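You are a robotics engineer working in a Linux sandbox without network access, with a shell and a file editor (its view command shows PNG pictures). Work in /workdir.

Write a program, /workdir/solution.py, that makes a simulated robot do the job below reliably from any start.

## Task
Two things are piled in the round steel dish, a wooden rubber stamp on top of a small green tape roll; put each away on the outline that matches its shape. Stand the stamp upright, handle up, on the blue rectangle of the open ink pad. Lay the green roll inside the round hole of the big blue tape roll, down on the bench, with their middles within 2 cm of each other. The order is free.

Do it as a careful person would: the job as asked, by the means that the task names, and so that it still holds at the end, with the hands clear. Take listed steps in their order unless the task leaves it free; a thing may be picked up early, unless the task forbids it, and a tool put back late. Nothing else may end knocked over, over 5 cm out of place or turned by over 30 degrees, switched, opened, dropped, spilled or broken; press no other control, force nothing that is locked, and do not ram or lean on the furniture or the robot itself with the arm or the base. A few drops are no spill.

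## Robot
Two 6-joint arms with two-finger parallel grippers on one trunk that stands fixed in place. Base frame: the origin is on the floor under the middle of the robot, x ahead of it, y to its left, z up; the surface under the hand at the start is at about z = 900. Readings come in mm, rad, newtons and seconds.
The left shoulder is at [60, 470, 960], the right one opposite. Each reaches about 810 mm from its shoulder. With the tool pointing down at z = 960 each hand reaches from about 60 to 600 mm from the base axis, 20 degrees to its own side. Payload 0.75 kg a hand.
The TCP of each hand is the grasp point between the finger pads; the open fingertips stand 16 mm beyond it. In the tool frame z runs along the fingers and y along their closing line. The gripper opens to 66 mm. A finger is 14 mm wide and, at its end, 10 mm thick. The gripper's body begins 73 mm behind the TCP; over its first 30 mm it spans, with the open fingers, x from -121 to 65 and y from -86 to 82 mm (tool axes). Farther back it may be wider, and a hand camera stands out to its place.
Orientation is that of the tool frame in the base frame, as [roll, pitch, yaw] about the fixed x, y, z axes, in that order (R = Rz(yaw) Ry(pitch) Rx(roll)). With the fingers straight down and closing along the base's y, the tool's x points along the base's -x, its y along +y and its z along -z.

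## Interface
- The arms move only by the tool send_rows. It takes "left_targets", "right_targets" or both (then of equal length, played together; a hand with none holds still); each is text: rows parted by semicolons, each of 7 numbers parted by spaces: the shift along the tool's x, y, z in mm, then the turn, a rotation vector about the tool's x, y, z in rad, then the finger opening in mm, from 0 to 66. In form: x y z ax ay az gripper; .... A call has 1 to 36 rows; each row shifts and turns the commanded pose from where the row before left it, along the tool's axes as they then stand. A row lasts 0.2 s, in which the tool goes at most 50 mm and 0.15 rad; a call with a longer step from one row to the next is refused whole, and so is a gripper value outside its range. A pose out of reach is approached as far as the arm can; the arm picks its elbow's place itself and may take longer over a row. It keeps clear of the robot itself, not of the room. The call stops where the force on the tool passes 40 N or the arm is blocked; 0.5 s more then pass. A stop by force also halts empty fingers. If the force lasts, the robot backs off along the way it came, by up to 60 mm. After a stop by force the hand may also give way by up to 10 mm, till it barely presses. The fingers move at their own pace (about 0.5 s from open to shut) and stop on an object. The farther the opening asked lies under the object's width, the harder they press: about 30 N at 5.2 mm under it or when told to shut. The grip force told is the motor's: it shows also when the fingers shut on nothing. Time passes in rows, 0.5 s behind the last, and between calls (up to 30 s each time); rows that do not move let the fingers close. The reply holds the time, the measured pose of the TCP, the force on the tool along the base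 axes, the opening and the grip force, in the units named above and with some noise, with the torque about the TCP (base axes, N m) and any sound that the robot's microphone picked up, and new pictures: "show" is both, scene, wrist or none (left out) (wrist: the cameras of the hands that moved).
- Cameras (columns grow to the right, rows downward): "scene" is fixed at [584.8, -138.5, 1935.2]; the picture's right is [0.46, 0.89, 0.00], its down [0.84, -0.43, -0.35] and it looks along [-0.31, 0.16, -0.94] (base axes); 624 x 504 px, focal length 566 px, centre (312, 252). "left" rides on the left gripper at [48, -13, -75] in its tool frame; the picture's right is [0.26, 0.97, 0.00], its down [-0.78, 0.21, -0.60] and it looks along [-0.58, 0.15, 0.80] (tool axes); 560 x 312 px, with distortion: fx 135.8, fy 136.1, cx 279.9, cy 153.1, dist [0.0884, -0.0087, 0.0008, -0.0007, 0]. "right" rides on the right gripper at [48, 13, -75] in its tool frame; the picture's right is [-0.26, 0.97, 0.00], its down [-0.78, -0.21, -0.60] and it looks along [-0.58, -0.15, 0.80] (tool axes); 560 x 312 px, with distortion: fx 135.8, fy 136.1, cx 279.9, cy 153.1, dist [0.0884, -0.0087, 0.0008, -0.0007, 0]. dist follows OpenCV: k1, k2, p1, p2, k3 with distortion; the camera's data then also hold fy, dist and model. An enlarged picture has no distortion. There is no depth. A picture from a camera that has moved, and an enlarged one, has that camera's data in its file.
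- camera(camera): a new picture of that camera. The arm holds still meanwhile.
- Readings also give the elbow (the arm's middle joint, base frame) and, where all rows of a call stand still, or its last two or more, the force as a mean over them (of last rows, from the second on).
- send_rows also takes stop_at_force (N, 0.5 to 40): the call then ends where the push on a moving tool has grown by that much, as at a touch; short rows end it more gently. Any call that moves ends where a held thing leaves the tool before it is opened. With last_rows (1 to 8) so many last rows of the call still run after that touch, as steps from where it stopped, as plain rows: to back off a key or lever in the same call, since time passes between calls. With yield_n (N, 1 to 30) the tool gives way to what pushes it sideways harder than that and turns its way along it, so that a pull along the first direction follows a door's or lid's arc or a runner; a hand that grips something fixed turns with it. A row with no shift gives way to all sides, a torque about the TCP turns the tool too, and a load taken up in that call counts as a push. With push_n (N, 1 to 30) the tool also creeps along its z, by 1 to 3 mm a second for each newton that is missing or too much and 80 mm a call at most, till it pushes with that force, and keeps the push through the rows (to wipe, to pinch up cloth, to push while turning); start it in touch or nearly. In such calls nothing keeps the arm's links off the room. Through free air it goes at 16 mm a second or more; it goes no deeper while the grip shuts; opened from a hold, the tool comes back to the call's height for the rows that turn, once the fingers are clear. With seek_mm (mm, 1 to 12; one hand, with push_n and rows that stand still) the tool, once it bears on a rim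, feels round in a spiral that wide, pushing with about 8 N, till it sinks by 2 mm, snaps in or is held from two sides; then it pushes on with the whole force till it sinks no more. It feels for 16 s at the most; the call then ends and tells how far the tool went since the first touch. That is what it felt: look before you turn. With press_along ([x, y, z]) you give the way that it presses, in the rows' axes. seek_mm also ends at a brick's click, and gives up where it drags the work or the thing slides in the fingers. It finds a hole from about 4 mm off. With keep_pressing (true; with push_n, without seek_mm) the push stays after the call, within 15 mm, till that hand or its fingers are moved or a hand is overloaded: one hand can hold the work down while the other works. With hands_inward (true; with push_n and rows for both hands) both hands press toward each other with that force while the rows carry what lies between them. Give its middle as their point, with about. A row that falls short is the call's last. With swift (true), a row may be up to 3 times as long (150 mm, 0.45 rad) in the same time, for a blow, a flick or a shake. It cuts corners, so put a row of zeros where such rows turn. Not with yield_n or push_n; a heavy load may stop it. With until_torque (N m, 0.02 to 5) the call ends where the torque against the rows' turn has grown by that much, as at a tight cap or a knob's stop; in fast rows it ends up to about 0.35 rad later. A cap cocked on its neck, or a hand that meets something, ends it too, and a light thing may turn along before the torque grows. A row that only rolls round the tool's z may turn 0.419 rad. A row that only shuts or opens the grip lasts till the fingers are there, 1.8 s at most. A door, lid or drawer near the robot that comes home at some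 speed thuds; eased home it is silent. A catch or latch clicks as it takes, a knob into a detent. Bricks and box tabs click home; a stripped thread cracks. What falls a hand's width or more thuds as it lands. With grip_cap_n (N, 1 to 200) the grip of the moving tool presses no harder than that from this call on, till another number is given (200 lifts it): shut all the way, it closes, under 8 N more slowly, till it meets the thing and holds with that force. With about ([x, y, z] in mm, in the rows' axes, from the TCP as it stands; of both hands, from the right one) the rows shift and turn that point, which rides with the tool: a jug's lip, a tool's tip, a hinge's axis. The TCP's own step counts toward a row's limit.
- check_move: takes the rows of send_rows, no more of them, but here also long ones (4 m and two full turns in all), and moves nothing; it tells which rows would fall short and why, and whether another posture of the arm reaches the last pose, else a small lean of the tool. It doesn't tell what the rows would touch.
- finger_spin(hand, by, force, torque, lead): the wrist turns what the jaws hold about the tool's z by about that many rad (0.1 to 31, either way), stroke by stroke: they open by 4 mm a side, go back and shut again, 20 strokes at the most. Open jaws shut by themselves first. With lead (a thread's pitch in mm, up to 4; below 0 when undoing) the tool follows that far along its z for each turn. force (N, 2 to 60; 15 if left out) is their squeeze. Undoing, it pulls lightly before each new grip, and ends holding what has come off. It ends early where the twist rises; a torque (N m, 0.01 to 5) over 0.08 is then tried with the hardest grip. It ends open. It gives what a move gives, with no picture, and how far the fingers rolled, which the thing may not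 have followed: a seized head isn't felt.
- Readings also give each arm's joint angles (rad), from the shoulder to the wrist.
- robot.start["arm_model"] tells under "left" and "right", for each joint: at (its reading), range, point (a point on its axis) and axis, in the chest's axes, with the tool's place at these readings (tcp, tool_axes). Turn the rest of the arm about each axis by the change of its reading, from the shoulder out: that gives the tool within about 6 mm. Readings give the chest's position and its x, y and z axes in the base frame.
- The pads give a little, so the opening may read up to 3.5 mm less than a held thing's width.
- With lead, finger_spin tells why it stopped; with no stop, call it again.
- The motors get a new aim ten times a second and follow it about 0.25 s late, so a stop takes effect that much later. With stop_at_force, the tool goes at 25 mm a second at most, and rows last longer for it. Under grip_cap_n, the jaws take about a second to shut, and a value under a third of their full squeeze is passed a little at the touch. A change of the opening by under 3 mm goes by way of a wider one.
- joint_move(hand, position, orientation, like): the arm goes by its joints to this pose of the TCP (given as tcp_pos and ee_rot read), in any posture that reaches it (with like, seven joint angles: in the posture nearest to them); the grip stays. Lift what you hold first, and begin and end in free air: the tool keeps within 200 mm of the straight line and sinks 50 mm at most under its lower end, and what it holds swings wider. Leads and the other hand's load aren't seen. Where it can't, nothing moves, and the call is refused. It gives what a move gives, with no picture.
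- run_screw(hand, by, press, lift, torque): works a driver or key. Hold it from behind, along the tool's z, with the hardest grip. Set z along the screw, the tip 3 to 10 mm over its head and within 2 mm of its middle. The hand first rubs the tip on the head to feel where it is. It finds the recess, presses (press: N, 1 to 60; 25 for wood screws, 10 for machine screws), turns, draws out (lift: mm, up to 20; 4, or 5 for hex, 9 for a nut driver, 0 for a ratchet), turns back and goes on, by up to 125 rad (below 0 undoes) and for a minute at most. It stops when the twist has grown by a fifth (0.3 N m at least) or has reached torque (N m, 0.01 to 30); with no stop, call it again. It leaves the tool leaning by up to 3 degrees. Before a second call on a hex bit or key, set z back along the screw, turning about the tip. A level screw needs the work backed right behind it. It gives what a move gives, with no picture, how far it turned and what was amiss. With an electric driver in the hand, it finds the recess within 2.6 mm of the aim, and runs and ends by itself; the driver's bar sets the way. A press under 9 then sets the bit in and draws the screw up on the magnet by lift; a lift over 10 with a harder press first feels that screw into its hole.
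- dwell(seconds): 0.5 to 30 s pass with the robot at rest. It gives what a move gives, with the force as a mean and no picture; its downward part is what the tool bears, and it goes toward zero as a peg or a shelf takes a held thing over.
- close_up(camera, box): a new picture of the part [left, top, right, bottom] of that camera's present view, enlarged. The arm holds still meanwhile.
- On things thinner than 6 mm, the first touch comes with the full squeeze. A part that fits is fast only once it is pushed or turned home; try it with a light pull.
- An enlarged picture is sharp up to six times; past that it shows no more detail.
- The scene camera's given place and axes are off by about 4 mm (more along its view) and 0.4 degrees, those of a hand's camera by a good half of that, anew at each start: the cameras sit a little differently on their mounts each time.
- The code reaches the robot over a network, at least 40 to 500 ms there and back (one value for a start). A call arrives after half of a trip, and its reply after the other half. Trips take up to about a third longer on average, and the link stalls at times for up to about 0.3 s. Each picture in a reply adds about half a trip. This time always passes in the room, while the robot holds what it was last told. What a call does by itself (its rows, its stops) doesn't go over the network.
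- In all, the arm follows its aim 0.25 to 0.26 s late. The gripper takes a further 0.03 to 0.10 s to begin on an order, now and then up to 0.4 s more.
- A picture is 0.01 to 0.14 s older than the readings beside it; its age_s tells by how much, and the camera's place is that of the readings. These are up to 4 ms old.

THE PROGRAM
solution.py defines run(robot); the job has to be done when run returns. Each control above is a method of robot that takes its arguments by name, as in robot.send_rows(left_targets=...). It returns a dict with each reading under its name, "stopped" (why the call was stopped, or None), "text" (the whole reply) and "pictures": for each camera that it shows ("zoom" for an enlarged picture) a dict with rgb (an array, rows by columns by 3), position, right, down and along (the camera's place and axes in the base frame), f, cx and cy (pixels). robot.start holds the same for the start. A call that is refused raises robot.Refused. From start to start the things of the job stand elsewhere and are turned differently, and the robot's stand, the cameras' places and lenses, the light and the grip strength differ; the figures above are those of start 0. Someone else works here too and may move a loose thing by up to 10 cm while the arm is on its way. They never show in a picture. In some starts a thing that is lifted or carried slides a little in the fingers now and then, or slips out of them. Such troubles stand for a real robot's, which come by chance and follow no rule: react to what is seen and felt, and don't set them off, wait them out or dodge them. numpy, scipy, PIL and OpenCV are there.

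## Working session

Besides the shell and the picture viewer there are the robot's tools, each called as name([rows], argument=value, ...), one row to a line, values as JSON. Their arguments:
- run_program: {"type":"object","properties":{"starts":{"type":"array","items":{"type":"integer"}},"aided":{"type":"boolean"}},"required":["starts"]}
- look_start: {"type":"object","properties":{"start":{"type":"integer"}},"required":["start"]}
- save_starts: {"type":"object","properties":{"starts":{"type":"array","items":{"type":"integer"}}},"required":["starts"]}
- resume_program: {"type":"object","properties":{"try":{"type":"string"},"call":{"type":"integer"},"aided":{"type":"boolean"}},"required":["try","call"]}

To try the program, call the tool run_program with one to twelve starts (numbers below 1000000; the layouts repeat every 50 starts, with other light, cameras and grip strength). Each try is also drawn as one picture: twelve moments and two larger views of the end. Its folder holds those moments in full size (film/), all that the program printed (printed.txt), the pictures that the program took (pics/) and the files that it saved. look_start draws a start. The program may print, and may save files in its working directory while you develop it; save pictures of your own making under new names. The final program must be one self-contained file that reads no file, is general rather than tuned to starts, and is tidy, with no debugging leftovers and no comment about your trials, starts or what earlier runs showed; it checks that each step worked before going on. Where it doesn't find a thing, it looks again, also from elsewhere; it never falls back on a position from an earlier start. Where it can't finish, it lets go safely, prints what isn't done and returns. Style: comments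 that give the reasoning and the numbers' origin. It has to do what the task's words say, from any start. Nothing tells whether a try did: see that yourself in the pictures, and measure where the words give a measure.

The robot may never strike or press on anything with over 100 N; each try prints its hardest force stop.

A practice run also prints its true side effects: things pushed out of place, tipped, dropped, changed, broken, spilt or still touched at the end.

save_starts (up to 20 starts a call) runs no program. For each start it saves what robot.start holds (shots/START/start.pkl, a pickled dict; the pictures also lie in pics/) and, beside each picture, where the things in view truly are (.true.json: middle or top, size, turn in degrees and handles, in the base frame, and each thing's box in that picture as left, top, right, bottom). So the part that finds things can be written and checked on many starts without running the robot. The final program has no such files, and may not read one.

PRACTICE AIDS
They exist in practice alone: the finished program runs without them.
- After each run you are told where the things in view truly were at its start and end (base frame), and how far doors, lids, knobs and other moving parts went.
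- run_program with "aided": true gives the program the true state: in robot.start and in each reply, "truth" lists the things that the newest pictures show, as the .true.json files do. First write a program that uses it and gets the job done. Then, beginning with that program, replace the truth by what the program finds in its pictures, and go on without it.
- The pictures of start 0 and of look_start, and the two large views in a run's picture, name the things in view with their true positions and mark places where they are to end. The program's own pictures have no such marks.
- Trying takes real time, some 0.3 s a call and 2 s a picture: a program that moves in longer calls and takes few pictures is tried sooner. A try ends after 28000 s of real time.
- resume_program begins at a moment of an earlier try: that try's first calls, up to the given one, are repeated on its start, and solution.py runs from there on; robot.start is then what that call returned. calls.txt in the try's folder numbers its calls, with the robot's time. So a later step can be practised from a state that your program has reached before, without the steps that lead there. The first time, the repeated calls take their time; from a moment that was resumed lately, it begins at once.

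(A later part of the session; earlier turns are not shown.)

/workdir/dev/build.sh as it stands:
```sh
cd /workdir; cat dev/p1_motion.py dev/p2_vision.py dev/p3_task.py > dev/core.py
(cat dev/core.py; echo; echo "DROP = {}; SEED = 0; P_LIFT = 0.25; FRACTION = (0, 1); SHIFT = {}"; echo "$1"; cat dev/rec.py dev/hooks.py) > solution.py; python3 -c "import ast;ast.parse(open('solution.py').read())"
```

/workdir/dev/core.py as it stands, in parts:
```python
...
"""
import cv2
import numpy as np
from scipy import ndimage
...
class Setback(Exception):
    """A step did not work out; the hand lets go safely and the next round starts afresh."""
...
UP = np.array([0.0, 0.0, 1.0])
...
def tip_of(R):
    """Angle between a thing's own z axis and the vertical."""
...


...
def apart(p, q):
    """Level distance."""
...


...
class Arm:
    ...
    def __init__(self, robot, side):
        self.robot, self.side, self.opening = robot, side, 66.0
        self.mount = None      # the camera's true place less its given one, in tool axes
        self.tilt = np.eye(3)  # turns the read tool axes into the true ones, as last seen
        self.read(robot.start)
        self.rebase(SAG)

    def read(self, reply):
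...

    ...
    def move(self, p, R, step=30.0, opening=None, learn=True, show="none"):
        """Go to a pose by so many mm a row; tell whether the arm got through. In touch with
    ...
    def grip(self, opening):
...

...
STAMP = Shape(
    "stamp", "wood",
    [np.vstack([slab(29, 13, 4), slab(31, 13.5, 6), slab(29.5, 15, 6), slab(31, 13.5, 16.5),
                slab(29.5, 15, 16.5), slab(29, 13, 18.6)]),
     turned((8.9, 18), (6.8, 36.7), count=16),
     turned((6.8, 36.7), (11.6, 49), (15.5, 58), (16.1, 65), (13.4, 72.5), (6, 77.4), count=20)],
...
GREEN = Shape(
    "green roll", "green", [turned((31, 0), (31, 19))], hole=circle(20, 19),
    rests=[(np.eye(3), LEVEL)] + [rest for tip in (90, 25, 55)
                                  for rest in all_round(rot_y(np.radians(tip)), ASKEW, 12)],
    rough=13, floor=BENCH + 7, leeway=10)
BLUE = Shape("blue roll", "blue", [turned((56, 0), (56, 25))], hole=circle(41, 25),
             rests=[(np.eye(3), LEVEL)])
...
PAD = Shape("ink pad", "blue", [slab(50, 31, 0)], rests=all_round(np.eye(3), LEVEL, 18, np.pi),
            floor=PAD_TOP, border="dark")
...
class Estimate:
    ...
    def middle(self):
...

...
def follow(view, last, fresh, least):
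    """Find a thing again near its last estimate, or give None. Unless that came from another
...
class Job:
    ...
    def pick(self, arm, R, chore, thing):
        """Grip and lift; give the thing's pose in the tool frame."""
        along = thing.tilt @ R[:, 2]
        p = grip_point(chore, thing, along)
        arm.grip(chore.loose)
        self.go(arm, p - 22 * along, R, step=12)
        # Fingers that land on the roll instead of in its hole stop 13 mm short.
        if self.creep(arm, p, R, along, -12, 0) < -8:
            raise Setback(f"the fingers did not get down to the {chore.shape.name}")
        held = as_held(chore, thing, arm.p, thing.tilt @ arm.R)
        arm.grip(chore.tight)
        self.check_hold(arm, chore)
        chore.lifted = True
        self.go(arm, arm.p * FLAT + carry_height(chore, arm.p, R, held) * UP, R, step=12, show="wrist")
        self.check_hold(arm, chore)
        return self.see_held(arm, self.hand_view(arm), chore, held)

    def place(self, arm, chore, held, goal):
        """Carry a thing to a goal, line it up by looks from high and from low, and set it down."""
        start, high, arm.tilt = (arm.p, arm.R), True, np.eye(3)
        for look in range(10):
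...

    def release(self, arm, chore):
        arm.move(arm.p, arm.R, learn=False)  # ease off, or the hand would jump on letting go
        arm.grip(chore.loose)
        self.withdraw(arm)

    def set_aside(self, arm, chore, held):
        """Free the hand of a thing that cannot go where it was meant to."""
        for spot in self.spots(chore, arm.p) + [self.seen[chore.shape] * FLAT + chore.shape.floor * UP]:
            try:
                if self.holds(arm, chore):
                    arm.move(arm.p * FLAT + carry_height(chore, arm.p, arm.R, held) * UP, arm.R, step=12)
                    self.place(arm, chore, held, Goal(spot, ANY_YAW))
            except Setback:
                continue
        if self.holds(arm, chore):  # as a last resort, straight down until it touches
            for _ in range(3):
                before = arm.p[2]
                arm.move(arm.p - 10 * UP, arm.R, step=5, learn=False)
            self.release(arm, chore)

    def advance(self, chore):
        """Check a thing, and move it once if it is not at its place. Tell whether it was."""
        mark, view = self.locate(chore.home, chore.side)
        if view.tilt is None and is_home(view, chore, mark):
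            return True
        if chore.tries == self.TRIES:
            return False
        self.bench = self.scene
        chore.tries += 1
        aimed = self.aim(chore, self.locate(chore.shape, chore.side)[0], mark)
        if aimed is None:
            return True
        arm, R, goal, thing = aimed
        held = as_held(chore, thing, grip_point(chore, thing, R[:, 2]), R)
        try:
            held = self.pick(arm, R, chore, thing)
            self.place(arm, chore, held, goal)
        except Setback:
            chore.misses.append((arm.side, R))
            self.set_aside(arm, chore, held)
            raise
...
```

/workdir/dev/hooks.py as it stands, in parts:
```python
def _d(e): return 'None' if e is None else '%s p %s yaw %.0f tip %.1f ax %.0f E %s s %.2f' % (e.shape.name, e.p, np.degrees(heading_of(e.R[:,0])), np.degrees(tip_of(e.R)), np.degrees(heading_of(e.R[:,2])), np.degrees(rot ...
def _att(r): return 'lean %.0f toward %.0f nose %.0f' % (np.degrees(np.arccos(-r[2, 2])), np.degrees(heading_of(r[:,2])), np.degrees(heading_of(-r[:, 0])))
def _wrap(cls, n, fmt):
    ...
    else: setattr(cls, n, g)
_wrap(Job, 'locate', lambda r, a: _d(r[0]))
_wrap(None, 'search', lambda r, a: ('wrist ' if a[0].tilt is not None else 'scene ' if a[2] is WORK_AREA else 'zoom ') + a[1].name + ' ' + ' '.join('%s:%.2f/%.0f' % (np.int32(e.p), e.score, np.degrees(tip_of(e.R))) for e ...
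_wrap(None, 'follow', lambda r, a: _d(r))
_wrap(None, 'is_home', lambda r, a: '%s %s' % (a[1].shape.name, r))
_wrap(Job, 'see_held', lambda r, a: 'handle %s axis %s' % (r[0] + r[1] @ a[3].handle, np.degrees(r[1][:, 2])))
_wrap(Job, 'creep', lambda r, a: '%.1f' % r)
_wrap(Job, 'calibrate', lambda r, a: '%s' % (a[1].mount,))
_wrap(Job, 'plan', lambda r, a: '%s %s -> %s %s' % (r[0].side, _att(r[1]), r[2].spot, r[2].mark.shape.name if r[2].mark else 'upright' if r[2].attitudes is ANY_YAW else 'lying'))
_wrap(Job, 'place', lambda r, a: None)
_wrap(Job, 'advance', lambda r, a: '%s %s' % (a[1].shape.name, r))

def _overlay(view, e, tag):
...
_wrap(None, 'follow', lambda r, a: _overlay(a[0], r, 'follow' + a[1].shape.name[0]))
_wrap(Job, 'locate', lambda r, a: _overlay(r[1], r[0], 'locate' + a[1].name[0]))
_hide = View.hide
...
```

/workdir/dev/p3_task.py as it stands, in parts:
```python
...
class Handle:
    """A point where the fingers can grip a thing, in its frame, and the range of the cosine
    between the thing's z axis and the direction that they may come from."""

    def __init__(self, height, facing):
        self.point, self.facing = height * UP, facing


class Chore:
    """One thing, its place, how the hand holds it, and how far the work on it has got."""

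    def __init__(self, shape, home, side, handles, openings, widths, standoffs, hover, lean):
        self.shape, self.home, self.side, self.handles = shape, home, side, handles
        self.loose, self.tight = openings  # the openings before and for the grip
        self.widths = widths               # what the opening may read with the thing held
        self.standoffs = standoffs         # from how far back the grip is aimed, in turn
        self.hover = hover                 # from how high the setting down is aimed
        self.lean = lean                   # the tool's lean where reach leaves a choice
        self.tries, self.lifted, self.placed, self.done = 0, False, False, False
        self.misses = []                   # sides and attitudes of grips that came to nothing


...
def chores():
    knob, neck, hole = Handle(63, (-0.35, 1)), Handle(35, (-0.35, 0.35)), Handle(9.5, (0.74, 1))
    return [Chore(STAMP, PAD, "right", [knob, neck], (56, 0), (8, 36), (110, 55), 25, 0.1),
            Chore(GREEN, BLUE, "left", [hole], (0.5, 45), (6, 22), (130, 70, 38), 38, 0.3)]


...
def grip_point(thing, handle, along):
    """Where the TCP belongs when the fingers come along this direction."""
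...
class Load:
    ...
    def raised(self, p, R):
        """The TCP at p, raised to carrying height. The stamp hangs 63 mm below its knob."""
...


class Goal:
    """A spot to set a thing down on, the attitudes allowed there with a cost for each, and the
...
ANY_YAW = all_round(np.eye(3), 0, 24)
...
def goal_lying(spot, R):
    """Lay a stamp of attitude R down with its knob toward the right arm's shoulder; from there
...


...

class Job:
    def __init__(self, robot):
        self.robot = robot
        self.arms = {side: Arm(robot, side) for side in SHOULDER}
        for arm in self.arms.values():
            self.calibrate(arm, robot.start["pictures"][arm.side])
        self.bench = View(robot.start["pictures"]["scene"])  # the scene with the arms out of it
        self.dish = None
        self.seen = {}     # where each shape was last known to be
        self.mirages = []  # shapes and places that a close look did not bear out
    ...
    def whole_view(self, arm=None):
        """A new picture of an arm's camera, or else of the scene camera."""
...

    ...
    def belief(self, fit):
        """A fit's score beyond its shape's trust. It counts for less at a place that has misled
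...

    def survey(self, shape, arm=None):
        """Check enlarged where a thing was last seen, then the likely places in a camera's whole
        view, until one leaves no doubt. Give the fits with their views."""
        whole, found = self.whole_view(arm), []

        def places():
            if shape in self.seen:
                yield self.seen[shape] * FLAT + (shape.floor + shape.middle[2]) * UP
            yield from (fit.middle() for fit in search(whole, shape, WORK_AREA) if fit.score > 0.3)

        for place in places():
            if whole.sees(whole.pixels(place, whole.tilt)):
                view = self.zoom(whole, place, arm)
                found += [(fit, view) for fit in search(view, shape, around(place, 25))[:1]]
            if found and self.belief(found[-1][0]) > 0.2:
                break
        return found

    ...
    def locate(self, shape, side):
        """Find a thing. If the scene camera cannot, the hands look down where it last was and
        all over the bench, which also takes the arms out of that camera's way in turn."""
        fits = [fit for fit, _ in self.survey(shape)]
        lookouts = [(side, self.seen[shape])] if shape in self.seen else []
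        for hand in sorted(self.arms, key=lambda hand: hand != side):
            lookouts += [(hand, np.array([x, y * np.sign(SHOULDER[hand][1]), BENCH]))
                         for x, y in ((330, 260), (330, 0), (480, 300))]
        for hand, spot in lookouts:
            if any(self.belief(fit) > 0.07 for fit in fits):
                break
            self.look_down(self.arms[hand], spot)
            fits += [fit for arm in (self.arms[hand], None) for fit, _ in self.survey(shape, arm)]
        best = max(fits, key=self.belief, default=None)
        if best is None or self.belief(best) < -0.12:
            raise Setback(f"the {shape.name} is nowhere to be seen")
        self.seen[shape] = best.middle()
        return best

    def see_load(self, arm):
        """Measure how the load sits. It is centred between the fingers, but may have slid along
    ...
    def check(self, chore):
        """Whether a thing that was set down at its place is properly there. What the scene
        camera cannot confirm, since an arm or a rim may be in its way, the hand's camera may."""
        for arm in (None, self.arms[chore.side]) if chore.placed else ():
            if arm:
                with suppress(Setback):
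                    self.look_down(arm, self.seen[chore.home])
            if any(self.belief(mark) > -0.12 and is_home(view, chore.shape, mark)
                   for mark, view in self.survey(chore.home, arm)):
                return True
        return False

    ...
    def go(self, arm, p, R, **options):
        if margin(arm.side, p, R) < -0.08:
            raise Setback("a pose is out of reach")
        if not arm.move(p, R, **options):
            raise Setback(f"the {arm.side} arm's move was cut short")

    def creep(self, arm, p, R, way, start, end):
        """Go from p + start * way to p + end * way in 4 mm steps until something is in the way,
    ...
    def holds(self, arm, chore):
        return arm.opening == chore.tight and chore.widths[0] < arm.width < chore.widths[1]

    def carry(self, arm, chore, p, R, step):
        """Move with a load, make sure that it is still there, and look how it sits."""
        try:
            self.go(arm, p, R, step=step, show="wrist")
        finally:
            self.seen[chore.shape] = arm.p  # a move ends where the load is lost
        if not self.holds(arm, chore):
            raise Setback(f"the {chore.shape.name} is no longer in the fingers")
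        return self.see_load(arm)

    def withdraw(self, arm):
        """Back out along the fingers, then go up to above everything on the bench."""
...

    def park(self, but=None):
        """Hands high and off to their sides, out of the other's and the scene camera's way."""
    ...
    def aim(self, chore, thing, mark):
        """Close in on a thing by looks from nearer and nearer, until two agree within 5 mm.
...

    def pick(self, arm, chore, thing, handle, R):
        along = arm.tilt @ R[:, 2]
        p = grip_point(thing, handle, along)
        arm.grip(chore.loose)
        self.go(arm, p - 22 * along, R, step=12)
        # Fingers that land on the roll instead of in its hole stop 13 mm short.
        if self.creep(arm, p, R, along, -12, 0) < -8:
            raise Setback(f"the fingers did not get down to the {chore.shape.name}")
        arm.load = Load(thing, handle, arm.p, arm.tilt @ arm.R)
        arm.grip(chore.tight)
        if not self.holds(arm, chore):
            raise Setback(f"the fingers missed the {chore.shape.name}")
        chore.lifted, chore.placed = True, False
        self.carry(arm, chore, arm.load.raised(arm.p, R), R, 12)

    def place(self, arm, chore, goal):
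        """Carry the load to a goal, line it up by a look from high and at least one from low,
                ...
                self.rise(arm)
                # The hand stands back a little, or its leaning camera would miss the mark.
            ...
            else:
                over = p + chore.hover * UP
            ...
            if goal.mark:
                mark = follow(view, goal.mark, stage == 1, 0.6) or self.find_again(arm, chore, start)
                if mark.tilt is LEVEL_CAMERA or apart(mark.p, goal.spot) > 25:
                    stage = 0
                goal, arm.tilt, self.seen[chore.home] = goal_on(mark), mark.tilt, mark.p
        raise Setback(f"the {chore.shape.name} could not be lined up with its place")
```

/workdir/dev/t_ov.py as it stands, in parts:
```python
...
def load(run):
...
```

```bash
cd /workdir; python3 - <<'E'
p='dev/p3_task.py';s=open(p).read()
def rep(a,b):
    global s
    assert s.count(a)==1,(a,s.count(a)); s=s.replace(a,b)
rep('''    """A point where the fingers can grip a thing, in its frame, and the range of the cosine
    between the thing's z axis and the direction that they may come from."""

    def __init__(self, height, facing):
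        self.point, self.facing = height * UP, facing
''','''    """A point on a thing's z axis where the fingers can grip it. facing is the range of the
    cosine between that axis and where they come from; widths, that of a good grip's opening."""

    def __init__(self, height, facing, widths):
        self.point, self.facing, self.widths = height * UP, facing, widths
''')
rep('openings, widths, standoffs, hover, lean):','openings, standoffs, hover, lean):')
rep('''        self.widths = widths               # what the opening may read with the thing held
''','')
rep('''        self.tries, self.lifted, self.placed, self.done = 0, False, False, False
''','''        self.tries, self.lifted, self.placed = 0, False, False
''')
rep('''    knob, neck, hole = Handle(63, (-0.35, 1)), Handle(35, (-0.35, 0.35)), Handle(9.5, (0.74, 1))
    return [Chore(STAMP, PAD, "right", [knob, neck], (56, 0), (8, 36), (110, 55), 25, 0.1),
            Chore(GREEN, BLUE, "left", [hole], (0.5, 45), (6, 22), (130, 70, 38), 38, 0.3)]
''','''    knob, neck = Handle(63, (-0.35, 1), (22, 36)), Handle(35, (-0.35, 0.35), (8, 26))
    hole = Handle(9.5, (0.74, 1), (6, 22))
    return [Chore(STAMP, PAD, "right", [knob, neck], (56, 0), (110, 55), 25, 0.1),
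            Chore(GREEN, BLUE, "left", [hole], (0.5, 45), (130, 70, 38), 38, 0.3)]
''')
rep('''        best = max(fits, key=self.belief, default=None)
        if best is None or self.belief(best) < -0.12:
            raise Setback(f"the {shape.name} is nowhere to be seen")
        self.seen[shape] = best.middle()
        return best
''','''        return self.choose(shape, fits)

    def choose(self, shape, fits):
        best = max(fits, key=self.belief, default=None)
        if best is None or self.belief(best) < DOUBTFUL:
            raise Setback(f"the {shape.name} is nowhere to be seen")
        self.seen[shape] = best.middle()
        return best
''')
rep('self.belief(mark) > -0.12','self.belief(mark) > DOUBTFUL')
rep('self.belief(fit) > 0.07','self.belief(fit) > LIKELY')
rep('self.belief(found[-1][0]) > 0.2','self.belief(found[-1][0]) > CERTAIN')
rep('''class Job:
    def __init__''','''# Grades of belief in a fit: no other place needs checking, no other camera, worth a close look.
CERTAIN, LIKELY, DOUBTFUL = 0.2, 0.07, -0.12


class Job:
    def __init__''')
rep('''            raise Setback(f"the {arm.side} arm's move was cut short")
''','''            raise Setback(f"the {arm.side} arm fell short: {arm.reply['stopped'] or 'out of reach'}")
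''')
rep('''        return arm.opening == chore.tight and chore.widths[0] < arm.width < chore.widths[1]
''','''        """Whether something keeps the fingers from the opening that they were told."""
        return arm.opening == chore.tight and abs(arm.width - chore.tight) > 5

    def check_hold(self, arm, chore):
        if not self.holds(arm, chore):
            raise Setback(f"the {chore.shape.name} is no longer in the fingers")
''')
rep('''        if not self.holds(arm, chore):
            raise Setback(f"the {chore.shape.name} is no longer in the fingers")
        return self.see_load(arm)
''','''        self.check_hold(arm, chore)
        return self.see_load(arm)

    def rise(self, arm):
        """Bring a load that is low back to carrying height."""
        top = arm.load.raised(arm.p, arm.R)
        if top[2] > arm.p[2] + 10:
            self.go(arm, top, arm.R, step=12)
''')
rep('''        if not self.holds(arm, chore):
            raise Setback(f"the fingers missed the {chore.shape.name}")
''','''        if not handle.widths[0] < arm.width < handle.widths[1]:
            self.release(arm, chore)
            raise Setback(f"the fingers did not grip the {chore.shape.name} well")
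''')
rep('''                if not self.holds(arm, chore):
                    raise Setback(f"the {chore.shape.name} is no longer in the fingers")
                if reached''','''                self.check_hold(arm, chore)
                if reached''')
rep('''                mark = follow(view, goal.mark, stage == 1, 0.6) or self.find_again(arm, chore, start)
                if mark.tilt is LEVEL_CAMERA or apart(mark.p, goal.spot) > 25:
                    stage = 0
''','''                mark = follow(view, goal.mark, stage == 1, 0.6)
                if mark is None or apart(mark.p, goal.spot) > 25:
                    stage = 0
                if mark is None:  # go back, out of the scene camera's way, and let that find it
                    self.rise(arm)
                    self.carry(arm, chore, *start, 20)
                    self.bench = self.whole_view()
                    mark = self.choose(chore.home, [fit for fit, _ in self.survey(chore.home)])
''')
s+='''
    def release(self, arm, chore):
        arm.move(arm.p, arm.R, learn=False)  # ease off, or the hand would jump on letting go
        arm.grip(chore.loose)
        self.withdraw(arm)

    def set_aside(self, arm, chore, source):
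        """Free the hand of a load that cannot go where it was meant to: set it down on the free
        bench, or else put it back at the tool pose that it came from."""
        spots = self.spots(chore, arm.p)
        goals = [Goal(spot, ANY_YAW) for spot in spots]
        if chore.shape is STAMP:
            goals += [goal_lying(spot, arm.R @ arm.load.R) for spot in spots]
        for goal in goals:
            with suppress(Setback):
                self.check_hold(arm, chore)
                self.place(arm, chore, goal)
        if self.holds(arm, chore):
            with suppress(Setback):
                self.rise(arm)
                self.carry(arm, chore, arm.load.raised(*source), source[1], 20)
                self.creep(arm, *source, -UP, -30, 15)
            self.release(arm, chore)

    def attempt(self, chore):
        """Move a thing once: to its place, or to where it can be gripped better."""
        self.park()
        self.bench = self.whole_view()
        if self.dish is not None:
            self.seen.setdefault(chore.shape, self.dish)  # both things start in the dish
        mark = self.locate(chore.home, chore.side)
        thing = self.locate(chore.shape, chore.side)
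        if chore.shape is GREEN and apart(self.seen.get(STAMP, thing.p), thing.p) < 45:
            raise Setback("the stamp is still on the green roll")
        arm, handle, R, goal, thing = self.aim(chore, thing, mark)
        source = grip_point(thing, handle, arm.tilt @ R[:, 2]), R
        try:
            self.pick(arm, chore, thing, handle, *source)
            self.place(arm, chore, goal)
        except Setback:
            chore.misses.append((arm.side, R))
            raise
        finally:
            if self.holds(arm, chore):
                self.set_aside(arm, chore, source)


TRIES = 8  # for each thing; getting a fallen stamp onto its feet and to its place can take three


def run(robot):
    job, todo = Job(robot), chores()
    while True:
        job.park()
        undone = [chore for chore in todo if not job.check(chore)]
        chore = next((chore for chore in undone if chore.tries < TRIES), None)
        if chore is None:
            break
        chore.tries += 1
        try:
            job.attempt(chore)
        except (Setback, robot.Refused) as setback:
            print(f"Setback: {setback}.")
    job.park()
    for chore in undone:
        print(f"Not done: the {chore.shape.name} is not at its place, the {chore.home.name}.")
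    if not undone:
        print("Done: the stamp stands on the ink pad and the green roll lies in the blue roll.")
'''
rep('''    def pick(self, arm, chore, thing, handle, R):
        along = arm.tilt @ R[:, 2]
        p = grip_point(thing, handle, along)
''','''    def pick(self, arm, chore, thing, handle, p, R):
        """Grip a thing with the tool at p, R, and lift it."""
        along = arm.tilt @ R[:, 2]
''')
open(p,'w').write(s)
p='dev/p1_motion.py';s=open(p).read()
rep('import cv2\n','from contextlib import suppress\n\nimport cv2\n')
rep('''        self.read(robot.start)
''','''        self.load = None       # how the last thing gripped sits in the fingers
        self.read(robot.start)
''')
open(p,'w').write(s)
p='dev/hooks.py';s=open(p).read()
rep("_wrap(Job, 'locate', lambda r, a: _d(r[0]))","_wrap(Job, 'locate', lambda r, a: _d(r))\n_wrap(Job, 'survey', lambda r, a: '%s %s ' % (a[1].name, a[2].side if len(a) > 2 and a[2] else 'scene') + ' '.join('%s:%.2f/%.0f' % (np.int32(e.p), e.score, np.degrees(tip_of(e.R))) for e, _ in r))")
rep("(a[1].shape.name, r))\n_wrap(Job, 'see_held', lambda r, a: 'handle %s axis %s' % (r[0] + r[1] @ a[3].handle, np.degrees(r[1][:, 2])))","(a[1].name, r))\n_wrap(Job, 'see_load', lambda r, a: 'handle %s axis %s' % (a[1].load.pivot, np.degrees(a[1].load.R[:, 2])))")
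rep("""'%s %s -> %s %s' % (r[0].side, _att(r[1]), r[2].spot, r[2].mark.shape.name if r[2].mark else 'upright' if r[2].attitudes is ANY_YAW else 'lying'))""","""'%s h%d %s -> %s %s' % (r[0].side, r[1].point[2], _att(r[2]), r[3].spot, r[3].mark.shape.name if r[3].mark else 'upright' if r[3].attitudes is ANY_YAW else 'lying'))""")
rep("_wrap(Job, 'advance', lambda r, a: '%s %s' % (a[1].shape.name, r))","_wrap(Job, 'attempt', lambda r, a: a[1].shape.name)\n_wrap(Job, 'set_aside', lambda r, a: '')")
rep("_wrap(Job, 'locate', lambda r, a: _overlay(r[1], r[0], 'locate' + a[1].name[0]))","_wrap(Job, 'survey', lambda r, a: _overlay(*max(r, key=lambda x: a[0].belief(x[0]))[::-1], 'locate' + a[1].name[0]) if r else None)")
open(p,'w').write(s)
E
sh dev/build.sh ""; python3 -m pyflakes dev/core.py 2>&1 | head; awk 'length>110' dev/core.py
```

```text
python3.13: No module named pyflakes
```

run_program(starts=[16,13], aided=true)

```text
start 16: the program ran to its end; ended at 133 s after 97 calls; force stops 0; side effects: none; picture: runs/012_start16/film.png
truly, at the start (base frame, mm): rubber stamp middle [360.0, -46.0, 965.0], turned -90.0 degrees; ink pad top [260.0, -343.0, 914.0], turned -99.0 degrees; insulating tape middle [360.0, -46.0, 916.0], turned -90.0 degrees; white front bench middle [590.0, 185.0, 885.0], turned -90.0 degrees; steel sample dish middle [360.0, -46.0, 925.0], turned -90.0 degrees; ink pad middle [296.0, -349.0, 908.0], turned -99.0 degrees; masking tape middle [349.0, 306.0, 912.0], turned -90.0 degrees; cup lid middle [560.0, -255.0, 1004.0], turned -85.0 degrees; plastic cup middle [560.0, -255.0, 953.0], turned -85.0 degrees; plastic cup middle [585.0, 174.0, 953.0], turned -105.0 degrees; plastic cup middle [555.0, -350.0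, 953.0], turned -65.0 degrees
truly, at the end (base frame, mm): rubber stamp middle [263.0, -340.0, 953.0], turned -98.0 degrees; ink pad top [260.0, -343.0, 914.0], turned -99.0 degrees; insulating tape middle [352.0, 305.0, 909.0], turned -38.0 degrees; white front bench middle [590.0, 185.0, 885.0], turned -90.0 degrees; ink pad middle [296.0, -349.0, 908.0], turned -99.0 degrees; masking tape middle [349.0, 306.0, 912.0], turned -90.0 degrees; plastic cup middle [555.0, -350.0, 953.0], turned -65.0 degrees; cup lid middle [560.0, -255.0, 1004.0], turned -85.0 degrees; plastic cup middle [560.0, -255.0, 953.0], turned -85.0 degrees
truly, parts that move: green belt on key slides from 0 (shut) to 3 (open) mm: -0 at the start, -0 to -0 on the way, -0 at the end; yellow reset key slides from 0 (shut) to 3 (open) mm: -0 at the start, -0 to -0 on the way, -0 at the end; blue find part key slides from 0 (shut) to 3 (open) mm: -0 at the start, -0 to -0 on the way, -0 at the end; black forward key slides from 0 (shut) to 3 (open) mm: -0 at the start, -0 to -0 on the way, -0 at the end; feed handwheel turns from 0 (shut) to 360 (open) degrees: -0 at the start, -0 to -0 on the way, -0 at the end; white back key slides from 0 (shut) to 3 (open) mm: -0 at the start, -0 to -0 on the way, -0 at the end; red belt off key slides from 0 (shut) to 3 (open) mm: -0 at the start, -0 to -0 on the way, -0 at the end
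Done: the stamp stands on the ink pad and the green roll lies in the blue roll.

start 13: the program ran to its end; ended at 103 s after 72 calls; force stops 0; side effects: none; picture: runs/012_start13/film.png
truly, at the start (base frame, mm): rubber stamp middle [360.0, 29.0, 965.0], turned -90.0 degrees; ink pad top [290.0, -195.0, 914.0], turned -14.0 degrees; insulating tape middle [360.0, 29.0, 916.0], turned -90.0 degrees; white front bench middle [590.0, 185.0, 885.0], turned -90.0 degrees; ink pad middle [299.0, -160.0, 908.0], turned -14.0 degrees; steel sample dish middle [360.0, 29.0, 925.0], turned -90.0 degrees; masking tape middle [440.0, 288.0, 912.0], turned -90.0 degrees; cup lid middle [560.0, -255.0, 1004.0], turned -85.0 degrees; plastic cup middle [560.0, -255.0, 953.0], turned -85.0 degrees; plastic cup middle [585.0, 249.0, 953.0], turned -105.0 degrees; plastic cup middle [555.0, -350.0, 953.0], turned -65.0 degrees
truly, at the end (base frame, mm): rubber stamp middle [292.0, -194.0, 953.0], turned 167.0 degrees; ink pad top [291.0, -195.0, 914.0], turned -14.0 degrees; insulating tape middle [443.0, 282.0, 909.0], turned -32.0 degrees; white front bench middle [590.0, 185.0, 885.0], turned -90.0 degrees; masking tape middle [440.0, 288.0, 912.0], turned -90.0 degrees; ink pad middle [299.0, -160.0, 908.0], turned -14.0 degrees; plastic cup middle [555.0, -350.0, 953.0], turned -65.0 degrees; cup lid middle [560.0, -255.0, 1004.0], turned -85.0 degrees; green test key middle [630.0, 400.0, 947.0], slid to -0.0 (shut 0.0, open 3.0); plastic cup middle [585.0, 249.0, 953.0], turned -105.0 degrees
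truly, parts that move: green test key slides from 0 (shut) to 3 (open) mm: -0 at the start, -0 to -0 on the way, -0 at the end; blue find part key slides from 0 (shut) to 3 (open) mm: -0 at the start, -0 to -0 on the way, -0 at the end; yellow reset key slides from 0 (shut) to 3 (open) mm: -0 at the start, -0 to -0 on the way, -0 at the end; black forward key slides from 0 (shut) to 3 (open) mm: -0 at the start, -0 to -0 on the way, -0 at the end; green belt on key slides from 0 (shut) to 3 (open) mm: -0 at the start, -0 to -0 on the way, -0 at the end; white back key slides from 0 (shut) to 3 (open) mm: -0 at the start, -0 to -0 on the way, -0 at the end; red belt off key slides from 0 (shut) to 3 (open) mm: -0 at the start, -0 to -0 on the way, -0 at the end; red main switch turns from -90 (shut) to 0 (open) degrees: 0 at the start, 0 to 0 on the way, 0 at the end
Done: the stamp stands on the ink pad and the green roll lies in the blue roll.
```

```bash
cd /workdir; dev/v 012_start16 1 70 TRUE; echo; dev/v 012_start13 1 70 "TRUE\|follow"| grep -E "survey|is_home|plan|!!|creep"
```

```text
 > survey ink pad scene [ 267 -352 917]:0.78/0
 > locate ink pad p [ 267.9 -352.7 917.2] yaw 81 tip 0.5 ax -177 E [ 0. -0. 0.] s 0.78
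 > survey stamp scene [368 -62 922]:0.80/0 [614 99 950]:0.56/113 [369 -96 907]:0.73/0 [612 105 953]:0.58/112
 > locate stamp p [368.4 -62.6 922.4] yaw 90 tip 0.5 ax -157 E [ 0. 0. -0.] s 0.80
 > plan right h63 lean 5 toward 53 nose 53 -> [ 267.9 -352.7 917.2] ink pad
 > follow stamp p [356.6 -38.6 922.7] yaw 91 tip 0.4 ax -81 E [-3.9 -1.7 0.4] s 0.95
 > plan right h63 lean 8 toward 55 nose 55 -> [ 267.9 -352.7 917.2] ink pad
 > follow stamp p [356.2 -38.8 924.4] yaw 92 tip 0.1 ax -130 E [-4.1 -1.8 0.9] s 0.95
 > follow stamp p [355.6 -40.4 925.3] yaw 91 tip 0.2 ax 146 E [-4.5 -1.6 0.9] s 0.92
 > creep -0.6
 > see_load handle [-0.5 -1.2 -8.1] axis [ -5.8 -3.6 -56.9]
 > see_load handle [ 0. -1.4 -8.6] axis [ -4.9 -3.3 -57. ]
 > follow ink pad p [ 255.6 -329.5 916.9] yaw 80 tip 0.1 ax -94 E [-1.7 -0. -0. ] s 0.94
 > see_load handle [-0.3 -1.2 -8.6] axis [ -4.9 -3.4 -57. ]
 > follow ink pad p [ 255.6 -331.4 913.4] yaw 80 tip 0.2 ax -59 E [-3.1 -0.8 -0. ] s 0.94
 > see_load handle [ 0. -1.4 -8.6] axis [ -4.9 -3.7 -57. ]
 > follow ink pad p [ 255.7 -333.8 913.9] yaw 80 tip 0.1 ax 95 E [-3.6 -0.6 -0.1] s 0.95
 > creep 1.7
 > attempt stamp
 > survey ink pad scene [ 268 -353 916]:0.68/0 [ 268 -352 917]:0.72/0
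 > is_home stamp False
 > is_home stamp False
 > survey ink pad right [ 251 -332 912]:0.88/0
 > is_home stamp True
 > survey blue roll scene 
 > survey blue roll left [349 312 899]:0.98/0
 > survey blue roll scene 
 > locate blue roll p [349.2 312.5 899.6] yaw 3 tip 0.2 ax -133 E [-0.9 0.7 0.1] s 0.98
 > survey green roll scene [367 -50 910]:0.50/0 [368 -53 909]:0.49/0 [ 604 -409 906]:0.21/0
 > survey green roll left [370 -37 905]:0.75/0
 > survey green roll scene [367 -50 910]:0.50/0 [368 -52 909]:0.49/0 [ 604 -409 906]:0.21/0
 > locate green roll p [370.5 -37.6 905.8] yaw -2 tip 0.1 ax -98 E [-0.4 0.3 0.2] s 0.75
 > plan left h9 lean 18 toward -59 nose -59 -> [349.2 312.5 899.6] blue roll
 > follow green roll p [362.8 -47.2 904.6] yaw -8 tip 0.1 ax -108 E [-1. 0.4 0.3] s 0.81
 > follow green roll p [360.9 -45. 903.6] yaw -10 tip 0.1 ax -40 E [ 0. 0.8 -0.3] s 0.84
 > follow green roll p [360.3 -45.2 903.9] yaw -10 tip 0.1 ax -18 E [ 0.1 1. -0.4] s 0.78
 > creep 0.9
 > see_load handle [-0.2 0.1 11.6] axis [-16.6 0.9 -54.8]
 > see_load handle [-0.3 0.4 11.2] axis [-16.3 0.7 -54.9]
 > follow blue roll p [350.3 308.2 899.8] yaw -1 tip 0.1 ax -169 E [-0.2 0.8 0.1] s 0.95
 > see_load handle [-0.3 0.5 11. ] axis [-17. -0. -54.7]
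 > follow blue roll p [350.6 306.5 899.7] yaw -3 tip 0.2 ax 124 E [-0.3 0.7 -1.3] s 0.87
 > creep -0.1
 > attempt green roll
 > survey ink pad scene [ 268 -353 916]:0.68/0 [ 268 -352 917]:0.72/0
 > is_home stamp False
 > is_home stamp True
 > survey blue roll scene 
 > survey blue roll left [350 310 899]:0.98/0
 > is_home green roll True

 > survey ink pad scene [ 291 -189 912]:0.97/1
 > survey stamp scene [357 36 910]:0.99/0
 > plan right h63 lean 20 toward 60 nose 60 -> [ 291.7 -189.3 912.4] ink pad
 > creep 0.3
 > creep 1.9
 > survey ink pad scene [ 291 -189 912]:0.98/1
 > is_home stamp True
 > survey blue roll scene [436 294 900]:1.00/0
 > survey green roll scene [359 34 912]:0.94/0
 > plan left h9 lean 18 toward -55 nose -55 -> [436.5 295. 900.8] blue roll
 > creep 0.6
 > creep -1.6
 > survey ink pad scene [ 291 -189 912]:0.98/1
 > is_home stamp True
 > survey blue roll scene [436 294 900]:1.00/0
 > is_home green roll True
```

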